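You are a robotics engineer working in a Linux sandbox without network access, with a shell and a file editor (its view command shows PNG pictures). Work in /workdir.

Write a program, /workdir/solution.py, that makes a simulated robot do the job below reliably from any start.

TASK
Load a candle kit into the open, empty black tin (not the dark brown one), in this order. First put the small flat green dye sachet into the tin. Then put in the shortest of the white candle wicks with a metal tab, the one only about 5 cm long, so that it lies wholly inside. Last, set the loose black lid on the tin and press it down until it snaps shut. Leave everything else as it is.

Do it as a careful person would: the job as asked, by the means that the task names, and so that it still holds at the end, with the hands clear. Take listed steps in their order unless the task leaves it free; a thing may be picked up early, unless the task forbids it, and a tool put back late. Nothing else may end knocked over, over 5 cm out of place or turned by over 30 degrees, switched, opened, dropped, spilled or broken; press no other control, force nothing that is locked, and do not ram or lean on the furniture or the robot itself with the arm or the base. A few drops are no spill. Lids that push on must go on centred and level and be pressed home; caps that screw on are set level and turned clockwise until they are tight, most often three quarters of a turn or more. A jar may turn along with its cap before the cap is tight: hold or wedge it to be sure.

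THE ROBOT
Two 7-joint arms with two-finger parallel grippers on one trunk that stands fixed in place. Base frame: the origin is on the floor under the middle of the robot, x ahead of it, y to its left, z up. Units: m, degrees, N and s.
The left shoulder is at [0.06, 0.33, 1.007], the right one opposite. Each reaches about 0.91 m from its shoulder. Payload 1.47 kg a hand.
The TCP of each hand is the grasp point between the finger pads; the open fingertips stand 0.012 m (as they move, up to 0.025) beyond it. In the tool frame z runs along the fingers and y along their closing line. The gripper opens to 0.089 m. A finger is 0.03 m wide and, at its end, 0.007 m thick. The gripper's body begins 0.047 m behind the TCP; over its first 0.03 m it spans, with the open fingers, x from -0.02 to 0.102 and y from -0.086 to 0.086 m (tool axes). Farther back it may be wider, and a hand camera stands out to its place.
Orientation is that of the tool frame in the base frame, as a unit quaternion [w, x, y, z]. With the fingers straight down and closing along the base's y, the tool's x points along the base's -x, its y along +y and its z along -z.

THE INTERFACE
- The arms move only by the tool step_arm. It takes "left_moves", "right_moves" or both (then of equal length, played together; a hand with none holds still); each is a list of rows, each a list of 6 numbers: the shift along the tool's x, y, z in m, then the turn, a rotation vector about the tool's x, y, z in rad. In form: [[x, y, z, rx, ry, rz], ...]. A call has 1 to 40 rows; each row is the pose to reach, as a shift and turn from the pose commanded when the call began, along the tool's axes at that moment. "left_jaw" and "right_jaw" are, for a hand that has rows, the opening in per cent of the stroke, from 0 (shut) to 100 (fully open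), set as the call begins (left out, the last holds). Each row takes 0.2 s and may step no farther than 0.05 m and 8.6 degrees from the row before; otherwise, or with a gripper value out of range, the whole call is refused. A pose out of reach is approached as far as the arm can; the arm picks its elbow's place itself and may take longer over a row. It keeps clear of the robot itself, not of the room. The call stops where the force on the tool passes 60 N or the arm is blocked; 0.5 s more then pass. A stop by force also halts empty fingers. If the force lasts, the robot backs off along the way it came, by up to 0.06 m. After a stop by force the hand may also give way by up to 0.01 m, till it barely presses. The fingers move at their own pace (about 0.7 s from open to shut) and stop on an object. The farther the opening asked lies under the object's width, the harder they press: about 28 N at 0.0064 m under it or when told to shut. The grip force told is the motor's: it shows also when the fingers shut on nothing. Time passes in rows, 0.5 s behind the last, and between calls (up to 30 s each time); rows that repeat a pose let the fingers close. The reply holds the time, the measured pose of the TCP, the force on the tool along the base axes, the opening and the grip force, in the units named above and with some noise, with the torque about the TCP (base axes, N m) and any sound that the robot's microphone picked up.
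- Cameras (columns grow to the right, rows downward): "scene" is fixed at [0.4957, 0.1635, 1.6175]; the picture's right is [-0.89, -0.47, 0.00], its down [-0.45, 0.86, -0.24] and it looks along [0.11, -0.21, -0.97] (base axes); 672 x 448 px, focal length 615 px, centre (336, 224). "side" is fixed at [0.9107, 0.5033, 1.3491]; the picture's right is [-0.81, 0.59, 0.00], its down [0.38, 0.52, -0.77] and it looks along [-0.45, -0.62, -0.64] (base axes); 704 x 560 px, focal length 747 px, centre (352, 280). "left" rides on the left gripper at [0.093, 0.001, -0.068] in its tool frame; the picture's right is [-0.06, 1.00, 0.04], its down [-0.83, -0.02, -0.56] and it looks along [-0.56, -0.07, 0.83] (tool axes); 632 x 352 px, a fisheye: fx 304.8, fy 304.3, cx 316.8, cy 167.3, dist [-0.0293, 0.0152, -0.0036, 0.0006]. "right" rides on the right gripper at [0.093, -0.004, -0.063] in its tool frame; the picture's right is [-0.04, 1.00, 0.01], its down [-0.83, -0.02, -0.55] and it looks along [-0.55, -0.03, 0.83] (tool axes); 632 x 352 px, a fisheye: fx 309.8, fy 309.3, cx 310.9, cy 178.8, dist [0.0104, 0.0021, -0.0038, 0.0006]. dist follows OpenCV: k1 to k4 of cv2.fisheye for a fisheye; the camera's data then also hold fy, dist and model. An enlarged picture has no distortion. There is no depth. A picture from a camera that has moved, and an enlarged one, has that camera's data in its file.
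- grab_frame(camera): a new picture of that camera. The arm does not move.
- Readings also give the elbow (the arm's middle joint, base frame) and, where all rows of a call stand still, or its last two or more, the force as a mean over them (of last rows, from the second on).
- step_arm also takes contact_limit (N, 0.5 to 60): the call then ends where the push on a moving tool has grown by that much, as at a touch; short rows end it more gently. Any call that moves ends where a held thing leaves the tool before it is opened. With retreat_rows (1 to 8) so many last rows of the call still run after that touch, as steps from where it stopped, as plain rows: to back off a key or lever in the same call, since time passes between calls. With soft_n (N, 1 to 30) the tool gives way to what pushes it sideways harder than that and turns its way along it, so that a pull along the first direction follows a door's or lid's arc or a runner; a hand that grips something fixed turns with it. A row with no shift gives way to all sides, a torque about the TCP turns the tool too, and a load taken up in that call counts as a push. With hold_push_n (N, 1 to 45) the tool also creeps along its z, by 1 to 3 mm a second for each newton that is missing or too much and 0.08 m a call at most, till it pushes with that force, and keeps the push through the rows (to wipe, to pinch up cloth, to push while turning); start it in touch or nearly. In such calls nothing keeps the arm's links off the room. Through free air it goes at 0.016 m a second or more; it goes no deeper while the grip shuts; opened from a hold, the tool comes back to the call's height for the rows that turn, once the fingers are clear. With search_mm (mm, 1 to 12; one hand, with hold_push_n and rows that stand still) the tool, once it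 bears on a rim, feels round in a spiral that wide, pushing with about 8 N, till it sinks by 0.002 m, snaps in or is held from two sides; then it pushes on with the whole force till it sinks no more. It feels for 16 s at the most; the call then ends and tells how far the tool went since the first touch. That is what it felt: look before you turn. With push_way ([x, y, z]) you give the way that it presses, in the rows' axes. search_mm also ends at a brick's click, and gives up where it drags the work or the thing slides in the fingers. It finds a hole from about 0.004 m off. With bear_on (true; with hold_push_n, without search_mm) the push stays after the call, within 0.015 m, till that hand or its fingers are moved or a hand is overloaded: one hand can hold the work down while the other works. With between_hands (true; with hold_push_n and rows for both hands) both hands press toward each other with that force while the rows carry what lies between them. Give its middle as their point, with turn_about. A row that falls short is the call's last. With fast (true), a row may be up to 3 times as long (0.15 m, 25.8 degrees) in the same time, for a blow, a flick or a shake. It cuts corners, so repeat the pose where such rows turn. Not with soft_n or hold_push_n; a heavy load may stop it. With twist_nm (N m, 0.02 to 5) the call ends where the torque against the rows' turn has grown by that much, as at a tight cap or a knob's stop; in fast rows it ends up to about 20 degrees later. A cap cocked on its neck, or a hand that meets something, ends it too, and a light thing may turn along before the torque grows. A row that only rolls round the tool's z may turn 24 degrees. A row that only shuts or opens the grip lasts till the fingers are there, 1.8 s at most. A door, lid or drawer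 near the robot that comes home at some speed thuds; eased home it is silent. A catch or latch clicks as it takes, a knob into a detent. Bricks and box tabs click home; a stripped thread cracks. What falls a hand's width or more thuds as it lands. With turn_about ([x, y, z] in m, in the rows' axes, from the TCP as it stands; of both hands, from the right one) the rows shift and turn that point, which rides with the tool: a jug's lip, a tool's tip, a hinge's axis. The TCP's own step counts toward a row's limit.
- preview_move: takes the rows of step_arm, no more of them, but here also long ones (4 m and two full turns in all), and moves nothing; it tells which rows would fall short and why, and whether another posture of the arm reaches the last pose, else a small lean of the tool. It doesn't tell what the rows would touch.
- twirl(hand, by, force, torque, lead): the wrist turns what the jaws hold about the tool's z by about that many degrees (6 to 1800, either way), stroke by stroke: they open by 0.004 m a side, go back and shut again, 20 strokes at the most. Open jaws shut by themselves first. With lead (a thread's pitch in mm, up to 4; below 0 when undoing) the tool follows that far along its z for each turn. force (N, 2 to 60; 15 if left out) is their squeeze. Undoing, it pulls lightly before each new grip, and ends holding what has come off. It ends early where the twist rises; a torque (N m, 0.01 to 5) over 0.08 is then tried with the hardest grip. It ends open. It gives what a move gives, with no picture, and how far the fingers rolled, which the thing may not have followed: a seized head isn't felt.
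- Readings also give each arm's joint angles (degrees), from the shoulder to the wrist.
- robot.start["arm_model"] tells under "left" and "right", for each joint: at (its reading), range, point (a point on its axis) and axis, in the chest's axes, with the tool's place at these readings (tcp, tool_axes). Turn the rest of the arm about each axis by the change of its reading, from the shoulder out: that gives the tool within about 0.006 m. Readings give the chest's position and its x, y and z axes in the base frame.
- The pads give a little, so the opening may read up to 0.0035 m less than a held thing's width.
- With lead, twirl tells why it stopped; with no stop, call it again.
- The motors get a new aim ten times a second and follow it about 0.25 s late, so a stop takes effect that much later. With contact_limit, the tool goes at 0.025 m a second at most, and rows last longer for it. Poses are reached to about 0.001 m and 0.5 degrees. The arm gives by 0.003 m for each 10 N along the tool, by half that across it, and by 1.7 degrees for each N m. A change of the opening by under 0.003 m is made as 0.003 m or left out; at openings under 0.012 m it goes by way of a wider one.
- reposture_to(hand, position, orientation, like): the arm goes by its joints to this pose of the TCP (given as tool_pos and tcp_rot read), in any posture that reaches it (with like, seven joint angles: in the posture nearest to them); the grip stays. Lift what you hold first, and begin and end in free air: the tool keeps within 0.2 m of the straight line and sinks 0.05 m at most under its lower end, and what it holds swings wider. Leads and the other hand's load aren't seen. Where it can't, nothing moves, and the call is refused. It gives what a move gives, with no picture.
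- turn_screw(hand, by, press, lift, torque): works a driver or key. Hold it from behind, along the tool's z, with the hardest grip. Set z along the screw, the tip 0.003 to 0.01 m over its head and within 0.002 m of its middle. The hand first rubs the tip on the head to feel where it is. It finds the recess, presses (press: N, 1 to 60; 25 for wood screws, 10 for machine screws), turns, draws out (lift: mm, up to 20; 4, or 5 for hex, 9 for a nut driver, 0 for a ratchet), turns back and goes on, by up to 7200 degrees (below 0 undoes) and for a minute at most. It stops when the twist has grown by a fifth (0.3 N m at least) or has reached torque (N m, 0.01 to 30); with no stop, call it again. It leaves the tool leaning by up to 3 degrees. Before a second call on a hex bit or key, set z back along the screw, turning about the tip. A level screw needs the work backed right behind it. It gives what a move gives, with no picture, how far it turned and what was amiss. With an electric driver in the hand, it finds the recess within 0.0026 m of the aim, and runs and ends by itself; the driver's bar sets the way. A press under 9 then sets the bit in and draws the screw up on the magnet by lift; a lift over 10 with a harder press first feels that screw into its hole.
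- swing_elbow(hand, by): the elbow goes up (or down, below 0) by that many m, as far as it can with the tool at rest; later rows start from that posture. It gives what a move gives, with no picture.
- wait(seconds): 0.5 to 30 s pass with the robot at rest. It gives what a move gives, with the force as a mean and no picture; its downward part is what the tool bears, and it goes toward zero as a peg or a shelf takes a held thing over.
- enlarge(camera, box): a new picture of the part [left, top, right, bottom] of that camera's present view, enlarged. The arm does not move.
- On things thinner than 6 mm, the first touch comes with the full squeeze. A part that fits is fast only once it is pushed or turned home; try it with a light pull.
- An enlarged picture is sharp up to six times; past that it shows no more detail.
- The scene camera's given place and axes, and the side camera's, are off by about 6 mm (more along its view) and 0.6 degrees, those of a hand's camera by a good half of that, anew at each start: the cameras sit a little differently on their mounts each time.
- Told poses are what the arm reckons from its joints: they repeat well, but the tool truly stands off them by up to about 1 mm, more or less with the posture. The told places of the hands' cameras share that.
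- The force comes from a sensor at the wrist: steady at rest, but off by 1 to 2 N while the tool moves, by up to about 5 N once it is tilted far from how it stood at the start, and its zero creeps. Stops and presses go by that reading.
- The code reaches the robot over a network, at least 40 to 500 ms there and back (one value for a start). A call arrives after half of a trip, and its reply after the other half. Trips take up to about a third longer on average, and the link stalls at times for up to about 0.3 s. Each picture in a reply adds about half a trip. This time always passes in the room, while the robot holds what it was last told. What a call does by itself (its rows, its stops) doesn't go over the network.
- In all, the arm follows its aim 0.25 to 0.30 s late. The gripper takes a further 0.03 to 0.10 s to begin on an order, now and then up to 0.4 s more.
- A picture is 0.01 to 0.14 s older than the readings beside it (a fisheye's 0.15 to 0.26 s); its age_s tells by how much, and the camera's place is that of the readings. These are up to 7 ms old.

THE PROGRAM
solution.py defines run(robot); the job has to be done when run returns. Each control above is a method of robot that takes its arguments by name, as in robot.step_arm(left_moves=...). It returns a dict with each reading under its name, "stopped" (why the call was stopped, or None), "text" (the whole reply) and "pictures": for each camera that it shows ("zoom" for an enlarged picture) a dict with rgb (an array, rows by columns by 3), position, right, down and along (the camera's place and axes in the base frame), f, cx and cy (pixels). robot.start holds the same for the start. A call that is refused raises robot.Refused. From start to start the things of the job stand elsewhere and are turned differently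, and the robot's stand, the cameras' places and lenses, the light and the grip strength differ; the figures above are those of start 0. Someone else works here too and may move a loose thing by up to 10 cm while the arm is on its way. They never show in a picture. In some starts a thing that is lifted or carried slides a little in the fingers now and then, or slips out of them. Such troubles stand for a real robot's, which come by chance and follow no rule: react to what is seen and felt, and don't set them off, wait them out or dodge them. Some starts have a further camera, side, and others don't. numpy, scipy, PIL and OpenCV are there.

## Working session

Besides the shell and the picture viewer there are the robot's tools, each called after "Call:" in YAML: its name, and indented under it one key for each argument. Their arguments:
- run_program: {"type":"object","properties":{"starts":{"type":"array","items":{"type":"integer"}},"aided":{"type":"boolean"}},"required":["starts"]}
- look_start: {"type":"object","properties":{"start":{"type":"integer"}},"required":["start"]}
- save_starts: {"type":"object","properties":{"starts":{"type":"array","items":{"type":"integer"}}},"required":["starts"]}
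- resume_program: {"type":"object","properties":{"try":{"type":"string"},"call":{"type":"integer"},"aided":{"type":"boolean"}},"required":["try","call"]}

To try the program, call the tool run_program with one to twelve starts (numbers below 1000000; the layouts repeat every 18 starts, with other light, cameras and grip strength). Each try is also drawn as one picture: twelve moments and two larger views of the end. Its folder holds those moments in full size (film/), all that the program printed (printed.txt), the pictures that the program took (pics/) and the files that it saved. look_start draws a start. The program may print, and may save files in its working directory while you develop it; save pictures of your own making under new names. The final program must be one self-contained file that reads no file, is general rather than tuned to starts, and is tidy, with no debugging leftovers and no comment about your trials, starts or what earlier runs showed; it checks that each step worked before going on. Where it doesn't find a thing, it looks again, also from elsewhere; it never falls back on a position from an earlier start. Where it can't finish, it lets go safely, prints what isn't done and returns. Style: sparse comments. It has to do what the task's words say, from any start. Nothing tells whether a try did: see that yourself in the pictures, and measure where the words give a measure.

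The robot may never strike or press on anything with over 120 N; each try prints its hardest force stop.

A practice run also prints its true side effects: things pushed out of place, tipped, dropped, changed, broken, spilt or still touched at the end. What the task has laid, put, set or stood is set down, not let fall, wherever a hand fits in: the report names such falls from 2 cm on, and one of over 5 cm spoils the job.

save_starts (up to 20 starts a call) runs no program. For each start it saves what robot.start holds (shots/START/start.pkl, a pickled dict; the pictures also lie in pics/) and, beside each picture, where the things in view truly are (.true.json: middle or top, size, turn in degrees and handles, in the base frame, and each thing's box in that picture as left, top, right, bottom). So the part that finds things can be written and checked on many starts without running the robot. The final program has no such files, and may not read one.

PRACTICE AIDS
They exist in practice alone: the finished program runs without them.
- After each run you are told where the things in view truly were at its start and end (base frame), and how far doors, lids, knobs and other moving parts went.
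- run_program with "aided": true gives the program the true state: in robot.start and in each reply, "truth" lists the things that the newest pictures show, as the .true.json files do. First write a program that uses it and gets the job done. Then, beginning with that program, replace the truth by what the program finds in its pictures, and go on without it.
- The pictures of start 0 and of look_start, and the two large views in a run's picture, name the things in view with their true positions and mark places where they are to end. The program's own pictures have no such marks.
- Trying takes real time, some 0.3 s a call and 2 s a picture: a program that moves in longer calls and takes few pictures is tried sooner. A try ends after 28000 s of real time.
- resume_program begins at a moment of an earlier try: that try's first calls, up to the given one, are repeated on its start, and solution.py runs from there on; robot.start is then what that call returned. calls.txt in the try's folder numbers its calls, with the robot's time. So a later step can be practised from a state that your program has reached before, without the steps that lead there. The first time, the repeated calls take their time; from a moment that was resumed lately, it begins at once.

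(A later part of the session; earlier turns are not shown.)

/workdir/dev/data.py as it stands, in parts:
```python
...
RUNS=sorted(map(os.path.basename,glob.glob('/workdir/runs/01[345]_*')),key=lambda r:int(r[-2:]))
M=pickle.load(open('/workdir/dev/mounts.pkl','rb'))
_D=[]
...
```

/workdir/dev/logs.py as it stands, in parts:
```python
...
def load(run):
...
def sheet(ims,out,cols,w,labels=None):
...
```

View /workdir/runs/017_start60/film.png

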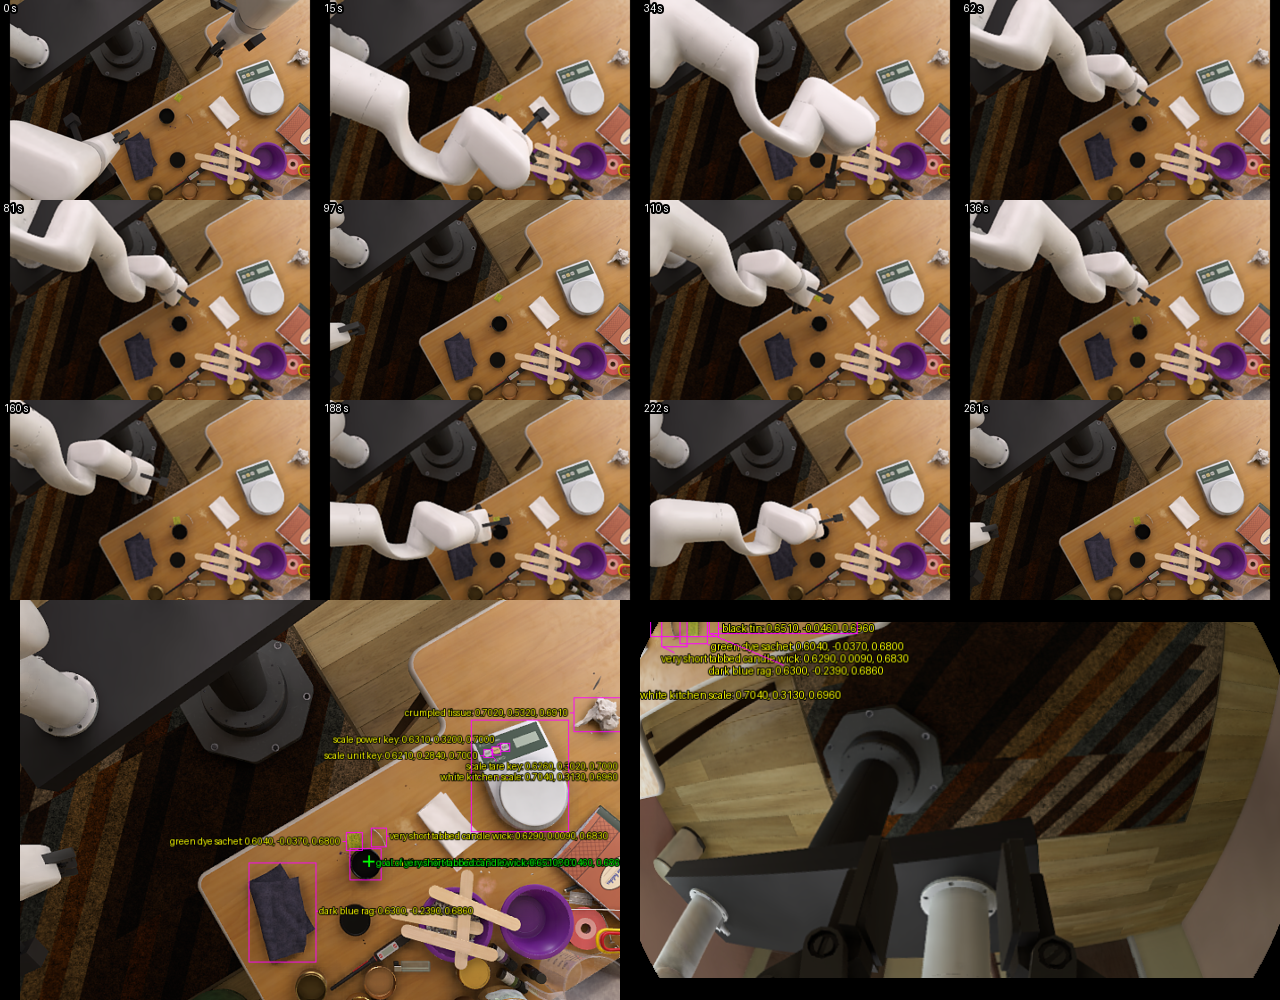

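```bash
cd /workdir; cut -c1-170 runs/017_start60/trace.txt | sed -n 126,165p; for s in 54 57 58 59 61; do echo == $s; awk '/pick  <sachet/,/=place_sachet/' runs/017_start$s/trace.txt | grep -E ' \. |=carry' | cut -c1-150; done
```

```text
 85  inspect  <sachet [ 0.6017 -0.047   0.6791] d34.4 s0.02 y155>
 86   . r <[ 0.5556 -0.0671  0.8088] y28 t28> e[-0.2  0.6 -0.1] F[-0.5  0.   0.4] w88.8/0.0  
 87  =inspect  -> <sachet [ 0.602  -0.037   0.6791] d31.8 s0.03 y153>
 87 =locate  -> <sachet [ 0.602  -0.037   0.6791] d31.8 s0.03 y153>
 87 pick  <sachet [ 0.602  -0.037   0.6791] d31.8 s0.03 y153> 2
 88  . r <[ 0.5833 -0.0743  0.7985] y63 t25> e[0.4 0.6 0.3] F[-0.5 -0.1  0.8] w40.8/0.0  
 89  . r <[ 0.6022 -0.0365  0.7168] y63 t25> e[ -4.9 -10.5  23.9] F[-0.3  0.2  1.3] w40.8/0.0  STOP d): the force on the tool changed by as mu
 90  . r <[ 0.5973 -0.047   0.7467] y63 t25> e[-0.3 -0.1 -0.2] F[-0.1 -0.2  0.3] w41.1/0.0  
 91  . r <[ 0.5889 -0.0637  0.7868] y63 t25> e[-0.9  0.4 -0.3] F[-0.3  0.3  0.9] w40.8/0.0  
 91 =pick  -> False
 91 locate  sachet
 91  inspect  <sachet [ 0.602  -0.037   0.6791] d31.8 s0.03 y153>
 92   . r <[ 0.5889 -0.0637  0.8088] y63 t25> e[-0.1  0.1 -0.3] F[-0.5  0.3  0.3] w88.5/0.1  
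 93   . r <[ 0.5561 -0.0577  0.8088] y28 t28> e[-0.2  0.3 -0.6] F[-0.2  0.1  0.3] w88.5/0.0  
 94  =inspect  -> <sachet [ 0.6028 -0.0366  0.6791] d32.1 s0.03 y155>
 94 =locate  -> <sachet [ 0.6028 -0.0366  0.6791] d32.1 s0.03 y155>
 94 pick  <sachet [ 0.6028 -0.0366  0.6791] d32.1 s0.03 y155> 3
 95  . r <[ 0.585  -0.0743  0.7985] y65 t25> e[-0.1  0.2  0.2] F[-0.4 -0.3  0.4] w41.1/0.0  
 96  . r <[ 0.603  -0.0361  0.7168] y65 t25> e[ -4.7 -10.4  23.8] F[-0.4  0.5  1.9] w41.1/0.0  STOP d): the force on the tool changed by as mu
 97  . r <[ 0.5983 -0.0465  0.7466] y65 t25> e[-0.5 -0.4 -0.5] F[-0.4 -0.3  0.6] w41.1/0.1  
 98  . r <[ 0.5902 -0.0635  0.7867] y65 t25> e[-1.  -0.5 -1.2] F[-0.4  0.1  0.6] w41.1/0.0  
 98 =pick  -> False
 98 locate  sachet
 98  inspect  <sachet [ 0.6028 -0.0366  0.6791] d32.1 s0.03 y155>
 99   . r <[ 0.5902 -0.0635  0.8088] y65 t25> e[-0.8  0.2 -0.6] F[-0.4  0.2  0.2] w88.8/0.0  
100   . r <[ 0.5569 -0.0573  0.8088] y28 t28> e[ 0.   0.2 -0.9] F[0.  0.  0.4] w88.8/0.1  
101  =inspect  -> <sachet [ 0.6034 -0.0364  0.6791] d31.9 s0.04 y156>
101 =locate  -> <sachet [ 0.6034 -0.0364  0.6791] d31.9 s0.04 y156>
101 pick  <sachet [ 0.6034 -0.0364  0.6791] d31.9 s0.04 y156> 4
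102  . r <[ 0.5867 -0.0746  0.7985] y66 t25> e[ 0.4 -0.4 -0.7] F[-0.3  0.1  0.7] w40.5/0.0  
103  . r <[ 0.6037 -0.0359  0.7168] y66 t25> e[ -5.4 -10.6  23.4] F[-0.8  0.1  2. ] w40.5/0.1  STOP d): the force on the tool changed by as mu
104  . r <[ 0.5983 -0.0465  0.7462] y66 t25> e[-0.3 -1.4 -0.8] F[-0.4  0.1  0.1] w40.5/0.1  
105  . r <[ 0.5908 -0.0638  0.7868] y66 t25> e[-0.1 -0.3 -0.6] F[-0.4  0.4  0.2] w40.5/0.2  
105 =pick  -> False
105 locate  sachet
105  inspect  <sachet [ 0.6034 -0.0364  0.6791] d31.9 s0.04 y156>
106   . r <[ 0.5908 -0.0638  0.8088] y66 t25> e[-0.5 -0.6 -0.7] F[-0.3  0.4  0.1] w88.8/0.1  
107   . r <[ 0.5576 -0.0571  0.8088] y28 t28> e[-0.3 -1.  -0.4] F[-0.3  0.2  0.5] w88.8/0.0  
108  =inspect  -> <sachet [ 0.6033 -0.0367  0.6791] d31.8 s0.04 y157>
108 =locate  -> <sachet [ 0.6033 -0.0367  0.6791] d31.8 s0.04 y157>
== 54
 63  . l <[0.7133 0.0924 0.8401] y14 t25> e[ 0.3 -0.4 -0. ] F[ 0.8 -0.8  0.9] w41.1/0.0  
 64  . l <[0.7544 0.1024 0.7585] y14 t25> e[ 0.  -0.1  0.1] F[ 0.4 -0.7  0.9] w41.1/0.0  
 65    . l <[0.7544 0.1024 0.7355] y14 t25> e[ 0.2  0.2 13. ] F[ 1.1 -0.7  1.2] w41.1/0.2  STOP ): the force on the tool changed by as muc
 66   . l <[0.7544 0.1024 0.7465] y14 t25> e[0.1 0.  2. ] F[ 1.  -0.1  3.7] w41.6/0.5  
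 67   . l <[0.7544 0.1024 0.7465] y14 t25> e[0.4 1.4 3.2] F[-0.7  2.2  6. ] w10.9/3.6  
 68  . l <[0.7544 0.1024 0.7571] y14 t25> e[-0.2 -0.7  0.4] F[ 0.5 -0.7  1. ] w10.9/3.5  
 69   . l <[0.7544 0.1024 0.7928] y14 t25> e[-0.9  0.1 -0.3] F[ 0.5 -0.5  0.9] w10.9/4.0  
 70   . l <[0.5845 0.1104 0.7928] y-23 t25> e[0.  0.4 0.1] F[0.6 0.2 0.9] w10.9/3.9  
 71  =carry_over_tin  -> True
 72  . l <[0.5845 0.1104 0.7818] y-23 t25> e[0.1 0.  0.4] F[0.6 0.  0.6] w10.9/3.7  
 73  . l <[0.5845 0.1104 0.7818] y-23 t25> e[0.  0.1 0.5] F[0.5 0.1 0.7] w34.1/0.1  
 74  . l <[0.5845 0.1104 0.7978] y-23 t25> e[-0.3  0.2  0.2] F[0.6 0.2 0.5] w34.1/0.1  
== 57
 28  . r <[ 0.6111 -0.0481  0.8108] y36 t25> e[-0.4 -0.3  0.3] F[ 0.2 -0.2 -0.1] w40.3/0.1  
 29  . r <[ 0.6453 -0.0233  0.7292] y36 t25> e[ 0.2 -0.6 -0.1] F[ 0.2 -0.3 -0.2] w40.3/0.2  
 30    . r <[ 0.6453 -0.0233  0.7062] y36 t25> e[-0.1  0.2 12.5] F[ 0.1 -0.2  0. ] w40.3/0.0  STOP d): the force on the tool changed by as mu
 31   . r <[ 0.6453 -0.0233  0.7167] y36 t25> e[0.2 0.3 2. ] F[-1.  -0.9  2.8] w40.9/0.8  
 32   . r <[ 0.6453 -0.0233  0.7167] y36 t25> e[ 1.4 -0.7  2.7] F[ 0.7 -1.5  3.5] w10.8/5.1  
 33  . r <[ 0.6453 -0.0233  0.7273] y36 t25> e[-0.2 -0.3 -0.1] F[ 0.4 -0.2 -0.5] w10.8/4.6  
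 34   . r <[ 0.6453 -0.0233  0.7619] y36 t25> e[-0.2 -0.4  0.1] F[ 0.2 -0.2 -0.3] w10.8/4.5  
 35   . r <[ 0.5652 -0.0631  0.7619] y28 t25> e[-0.3 -0.7  0.4] F[ 0.1 -0.2 -0.3] w10.8/4.3  
 36  =carry_over_tin  -> True
 37  . r <[ 0.5652 -0.0631  0.7509] y28 t25> e[ 0.5 -0.8  0.2] F[ 0.2 -0.1 -0.3] w10.8/4.1  
 38  . r <[ 0.5652 -0.0631  0.7509] y28 t25> e[ 0.1 -0.7  0.1] F[ 0.1 -0.1 -0.3] w33.7/0.2  
 39  . r <[ 0.5652 -0.0631  0.7669] y28 t25> e[-0.3 -0.3  0.1] F[ 0.2 -0.1 -0.5] w33.7/0.0  
== 58
 39  . r <[ 0.6616 -0.0865  0.8134] y107 t25> e[ 0.3 -0.5 -0.3] F[ 0.  -0.1  0.3] w40.9/0.0  
 40  . r <[ 0.649  -0.0462  0.7317] y107 t25> e[ 0.4 -0.1 -0.5] F[ 0.1 -0.2  0.4] w40.9/0.1  
 41    . r <[ 0.649  -0.0462  0.7087] y107 t25> e[ 0.4  0.1 12.8] F[-0.2 -0.2  0.5] w40.9/0.1  STOP d): the force on the tool changed by as mu
 42   . r <[ 0.649  -0.0462  0.7195] y107 t25> e[0.3 0.  2. ] F[0.8 0.4 3. ] w40.9/0.0  
 43   . r <[ 0.649  -0.0462  0.7195] y107 t25> e[2.2 0.4 5.1] F[1.6 0.9 6.6] w13.3/1.5  
 44  . r <[ 0.649  -0.0462  0.7301] y107 t25> e[-0.1 -0.5 -0.7] F[-0.1 -0.4  0.3] w12.3/0.0  
 45   . r <[ 0.649  -0.0462  0.7645] y107 t25> e[-0.8 -0.9 -1.1] F[-0.1 -0.1  0.2] w12.3/0.0  
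 46   . r <[0.6115 0.0662 0.7645] y36 t25> e[-0.1 -0.4  0.1] F[-0.8  0.3  0.8] w12.3/0.1  
 47  =carry_over_tin  -> False
 58  . r <[ 0.6563 -0.0874  0.8127] y106 t25> e[-0.4 -0.5 -0. ] F[-0.1  0.1  0.5] w40.3/0.0  
 59  . r <[ 0.6447 -0.0467  0.7311] y106 t25> e[-0.3 -0.2 -0.4] F[0.  0.1 0.1] w40.3/0.0  
 60    . r <[ 0.6447 -0.0467  0.7081] y106 t25> e[-0.4 -0.1 13.6] F[0.  0.  0.7] w40.3/0.5  STOP d): the force on the tool changed by as mu
 61   . r <[ 0.6447 -0.0467  0.719 ] y106 t25> e[ 0.2 -0.1  2.5] F[-1.7 -0.8  4.6] w40.3/0.4  
 62   . r <[ 0.6447 -0.0467  0.719 ] y106 t25> e[1.  0.2 3.3] F[-0.2 -0.2  5.8] w13.3/0.6  
 63  . r <[ 0.6447 -0.0467  0.7303] y106 t25> e[-0.  -0.2 -0.3] F[-0.1 -0.5  0.1] w13.3/0.4  
 64   . r <[ 0.6447 -0.0467  0.7647] y106 t25> e[-0.5  0.4 -0.3] F[-0.1  0.1  0. ] w13.3/0.3  
 65   . r <[0.6115 0.0662 0.7647] y36 t25> e[-0.1 -0.5 -0.4] F[-0.4  0.4  0.6] w13.3/1.0  
 66  =carry_over_tin  -> True
 67  . r <[0.6115 0.0662 0.7537] y36 t25> e[-0.4  0.1 -0.9] F[-0.3  0.5  0.7] w13.3/0.4  
 68  . r <[0.6115 0.0662 0.7537] y36 t25> e[-0.4  0.1 -0.8] F[-0.4  0.5  0.6] w33.3/0.1  
 69  . r <[0.6115 0.0662 0.7697] y36 t25> e[-0.1 -0.3 -0.5] F[-0.6 -0.1  0.5] w33.3/0.0  
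== 59
 39  . r <[0.5842 0.0449 0.7968] y27 t25> e[0.3 0.5 0.3] F[ 0.5 -0.2 -0.2] w39.6/0.0  
 40  . r <[0.622  0.0638 0.7152] y27 t25> e[ 0.6  0.6 -0.1] F[ 0.6 -0.1 -0.3] w39.6/0.1  
 41    . r <[0.622  0.0638 0.6922] y27 t25> e[-0.1 -0.  13.1] F[ 0.5 -0.1  0. ] w39.6/0.1  STOP d): the force on the tool changed by as mu
 42   . r <[0.622  0.0638 0.7033] y27 t25> e[0.3 0.3 1.9] F[ 0.1 -0.8  2.8] w39.6/0.0  
 43   . r <[0.622  0.0638 0.7033] y27 t25> e[1.4 0.6 2.6] F[ 0.2 -1.2  4.5] w10.4/10.8  
 44  . r <[0.622  0.0638 0.7139] y27 t25> e[ 0.4  0.1 -0.2] F[ 0.5 -0.2 -0.2] w10.4/10.2  
 45   . r <[0.622  0.0638 0.7477] y27 t25> e[ 0.4 -0.2  0.1] F[ 0.4  0.  -0.2] w10.4/9.6  
 46   . r <[ 0.5833 -0.0413  0.7477] y29 t25> e[-0.2  0.4 -0.1] F[ 0.5 -0.2 -0.3] w10.4/10.1  
 47  =carry_over_tin  -> True
 48  . r <[ 0.5833 -0.0413  0.7367] y29 t25> e[-0.5  0.3  0.1] F[ 0.3 -0.2  0. ] w10.4/9.9  
 49  . r <[ 0.5833 -0.0413  0.7367] y29 t25> e[-0.5  0.3  0.1] F[ 0.3 -0.1 -0.1] w33.3/0.1  
 50  . r <[ 0.5833 -0.0413  0.7527] y29 t25> e[-0.4  0.6  0.1] F[ 0.6 -0.2 -0.2] w33.3/0.0  
== 61
 28  . l <[0.7193 0.2114 0.8409] y-102 t25> e[-0.   0.3  0.4] F[-0.5 -0.7 -0.5] w41.6/0.1  
 29  . l <[0.7108 0.17   0.7593] y-102 t25> e[-0.2  0.1  0.3] F[-0.8 -0.1 -0.2] w41.6/0.0  
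 30    . l <[0.7108 0.17   0.7363] y-102 t25> e[-0.   0.1 13. ] F[-0.7 -0.5  0.3] w41.6/0.0  STOP ): the force on the tool changed by as muc
 31   . l <[0.7108 0.17   0.7473] y-102 t25> e[0.6 0.1 1.8] F[-1.5 -0.1  3.1] w41.6/0.2  
 32   . l <[0.7108 0.17   0.7473] y-102 t25> e[1.3 0.7 3.2] F[-0.5  0.1  4.4] w13.2/1.0  
 33  . l <[0.7108 0.17   0.7579] y-102 t25> e[-0.3 -0.2 -0.5] F[-1.1 -0.6 -0.2] w12.7/0.8  
 34   . l <[0.7108 0.17   0.7936] y-102 t25> e[-0.  -0.5  0.3] F[-0.6 -0.4 -0.2] w12.7/0.8  
 35   . l <[0.6163 0.1352 0.7936] y-19 t25> e[0.2 0.2 0.9] F[0.6 0.4 0.7] w12.7/0.4  
 36  =carry_over_tin  -> True
 37  . l <[0.6163 0.1352 0.7826] y-19 t25> e[0.1 0.2 0.4] F[0.3 0.3 0.1] w12.7/0.8  
 38  . l <[0.6163 0.1352 0.7826] y-19 t25> e[0.1 0.3 0.4] F[0.2 0.3 0.1] w34.9/0.0  
 39  . l <[0.6163 0.1352 0.7986] y-19 t25> e[-0.2  0.2  0.5] F[0.1 0.6 0. ] w34.9/0.0  
```

```bash
cd /workdir; cat > dev/tagpics.py <<'E'
import sys; sys.path.insert(0,'/workdir/dev')
from logs import *
tags=sys.argv[1].split(','); ims=[];lab=[]
for run in sys.argv[2:]:
    run=run.replace('runs/','')
    for i,e in enumerate(load(run)):
        if i and e['pic'] and e['tag'] in tags: ims.append(e['pic']['rgb']); lab.append(f'{run[9:]} {i} {e["tag"]}')
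n=len(ims); cols=3 if n<=6 else 4 if n<=12 else 6 if n<=30 else 8
sheet(ims,'m1.png',cols,1560//cols,lab); print(n)
E
python dev/tagpics.py carry_over_tin runs/017*
```

```text
11
```

View /workdir/pics/m1.png

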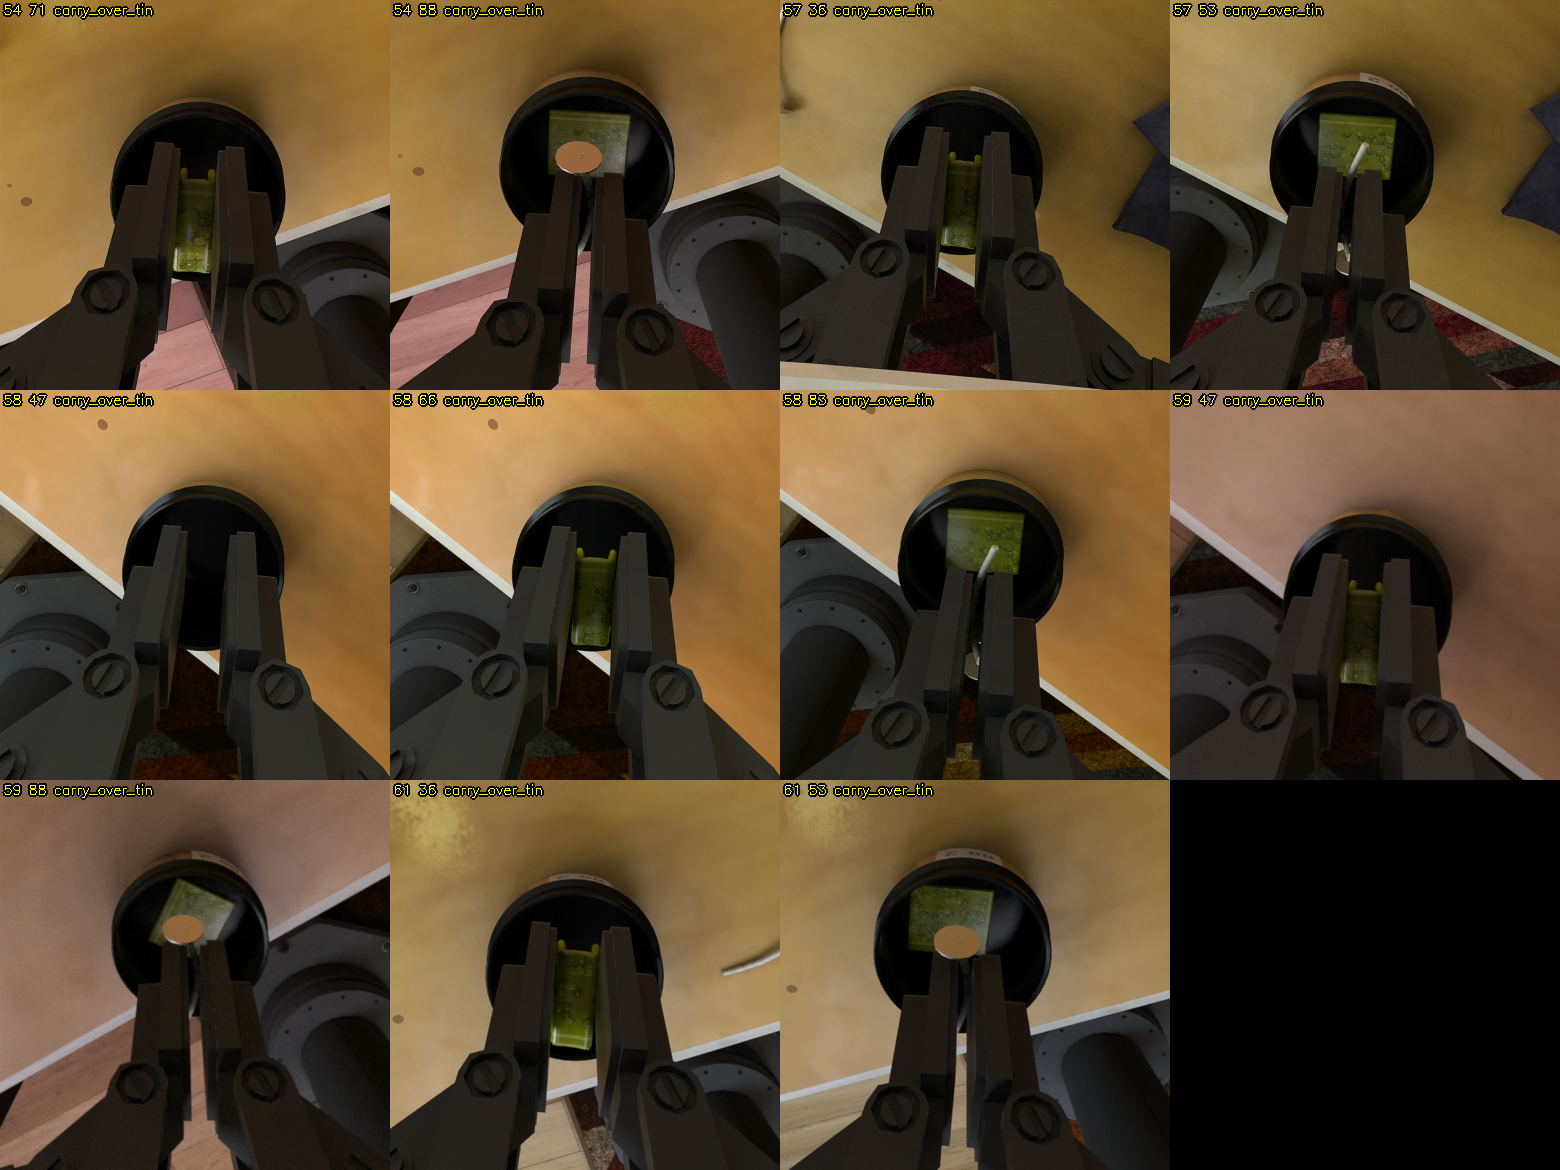

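```bash
cd /workdir; ls runs | cut -c1-3 | uniq -c | tr '\n' ' '; ls dev; ls runs/001*; for d in runs/00[1-9]*; do echo "== $d"; tail -c 900 $d/printed.txt | cut -c1-170 | tail -7; done 2>/dev/null | head -150
```

```text
      1 002       1 004       1 005       1 006       1 007       1 008       3 009       1 010       2 011       2 012       2 013       8 014       8 015       2 016       6 017 D.pkl
base.py
collect.py
common.py
data.py
events.py
logs.py
main.py
mk.sh
mounts.pkl
mounts2.pkl
o1.txt
pr.sh
rec.py
t.py
t1.py
t2.py
t3.py
t4.py
t5.py
tagpics.py
tl.py
tracer.py
vis.py
vis2.py
== runs/002_start3
right_grip_force: 0.0
right_joint angles: [175.3, -79.5, -89.7, 59.7, -73.6, 100.4, -123.2]
right_elbow: [0.3509, -0.301, 1.061]
right hand out of reach, approached as far as the arm can: row 2 (row 2: joint 1 at its end (1 is at the shoulder); short by 0.014 m and 4.0 degrees)
right joints allow a turn about the tool's z of: [300.0, -50.0]
chest position: [-0.0001, 0.0002, 1.007]
chest axes: [[1.0, 0.0, 0.0], [0.0, 1.0, 0.0], [0.0, 0.0, 1.0]] []
== runs/004_start3
 55.3, -53.7] stop None []
GO [0.64  0.03  0.691] None {'contact_limit': 3} t 98.8 p [0.639, 0.0305, 0.7151] F [-0.6, 0.2, 0.9] T [-0.06, -0.08, 0.0] w 0.0 23.0 q [26.9, 62.2, 8.5, 63.8, -9.8, 54.7
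GO [0.639  0.0305 0.7151] None {} t 100.5 p [0.6391, 0.0306, 0.7151] F [-0.63, 0.23, 0.63] T [-0.04, -0.09, 0.01] w 0.0 22.5 q [27.0, 62.2, 8.5, 63.8, -9.8, 54.7, -53.7] 
GO [0.64  0.03  0.791] None {} t 102.0 p [0.6411, 0.0295, 0.7915] F [-0.7, 0.3, 0.4] T [-0.06, -0.1, 0.01] w 0.0 22.5 q [26.4, 55.1, 9.4, 63.7, -9.2, 61.9, -54.1] stop No
== runs/005_start3
 0.739]}
GO [ 0.5678 -0.0612  0.7862] None {} t 99.7 p [0.565, -0.0627, 0.761] F [-0.2, 0.3, 0.2] T [-0.05, -0.01, 0.0] w 0.0203 0.1 ['stops so far: 1, the hardest at 139 N', 'sto
     {'name': 'black tin lid', 'centre': [0.568, -0.07, 0.696], 'size': [0.064, 0.063, 0.011], 'yaw': -123.0, 'tilt': 0, 'foot_top_z': [0.691, 0.702]}
     {'name': 'black tin', 'centre': [0.561, 0.018, 0.713], 'size': [0.061, 0.061, 0.034], 'yaw': -156.0, 'tilt': 13, 'foot_top_z': [0.688, 0.739]}
     {'name': 'very short tabbed candle wick', 'centre': [0.554, 0.025, 0.694], 'size': [0.046, 0.012, 0.011], 'yaw': 33.0, 'tilt': 6, 'foot_top_z': [0.686, 0.702]}
     {'name': 'green dye sachet', 'centre': [0.645, -0.024, 0.692], 'size': [0.032, 0.028, 0.002], 'yaw': -54.0, 'tilt': 0, 'foot_top_z': [0.691, 0.693]}
== runs/006_start3
248 0.0 []
     {'name': 'green dye sachet', 'centre': [0.644, -0.022, 0.692], 'size': [0.032, 0.028, 0.002], 'yaw': -54.0, 'tilt': 1, 'foot_top_z': [0.691, 0.693]}
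GO [ 0.644  -0.022   0.7275] None {} t 78.3 p [0.6434, -0.0215, 0.7268] F [0.03, 0.53, 0.13] T [-0.11, -0.01, -0.01] w 0.0248 0.0 []
     {'name': 'green dye sachet', 'centre': [0.643, -0.023, 0.692], 'size': [0.032, 0.028, 0.002], 'yaw': -54.0, 'tilt': 0, 'foot_top_z': [0.691, 0.693]}
GO [ 0.644  -0.022   0.7185] None {'contact_limit': 3} t 80.4 p [0.6431, -0.0215, 0.7186] F [-0.4, 0.7, 0.4] T [-0.11, -0.05, 0.01] w 0.0248 0.1 []
GO [ 0.6431 -0.0215  0.7186] 40.49493813273341 {} t 82.0 p [0.6431, -0.0215, 0.7188] F [-0.43, 0.64, 0.37] T [-0.11, -0.06, 0.01] w 0.0357 0.1 []
     {'name': 'green dye sachet', 'centre': [0.643, -0.023, 0.692], 'size': [0.032, 0.028, 0.002], 'yaw': -54.0, 'tilt': 0, 'foot_top_z': [0.691, 0.693]}
== runs/007_start3
                                                                                                                                                                          
== runs/008_start3
                                                                                                                                                                          
== runs/009_start17
                                                                                                                                                                          
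== runs/009_start3
                                                                                                                                                                          
== runs/009_start4
                                                                                                                                                                          ls: cannot access 'runs/001*': No such file or directory
```

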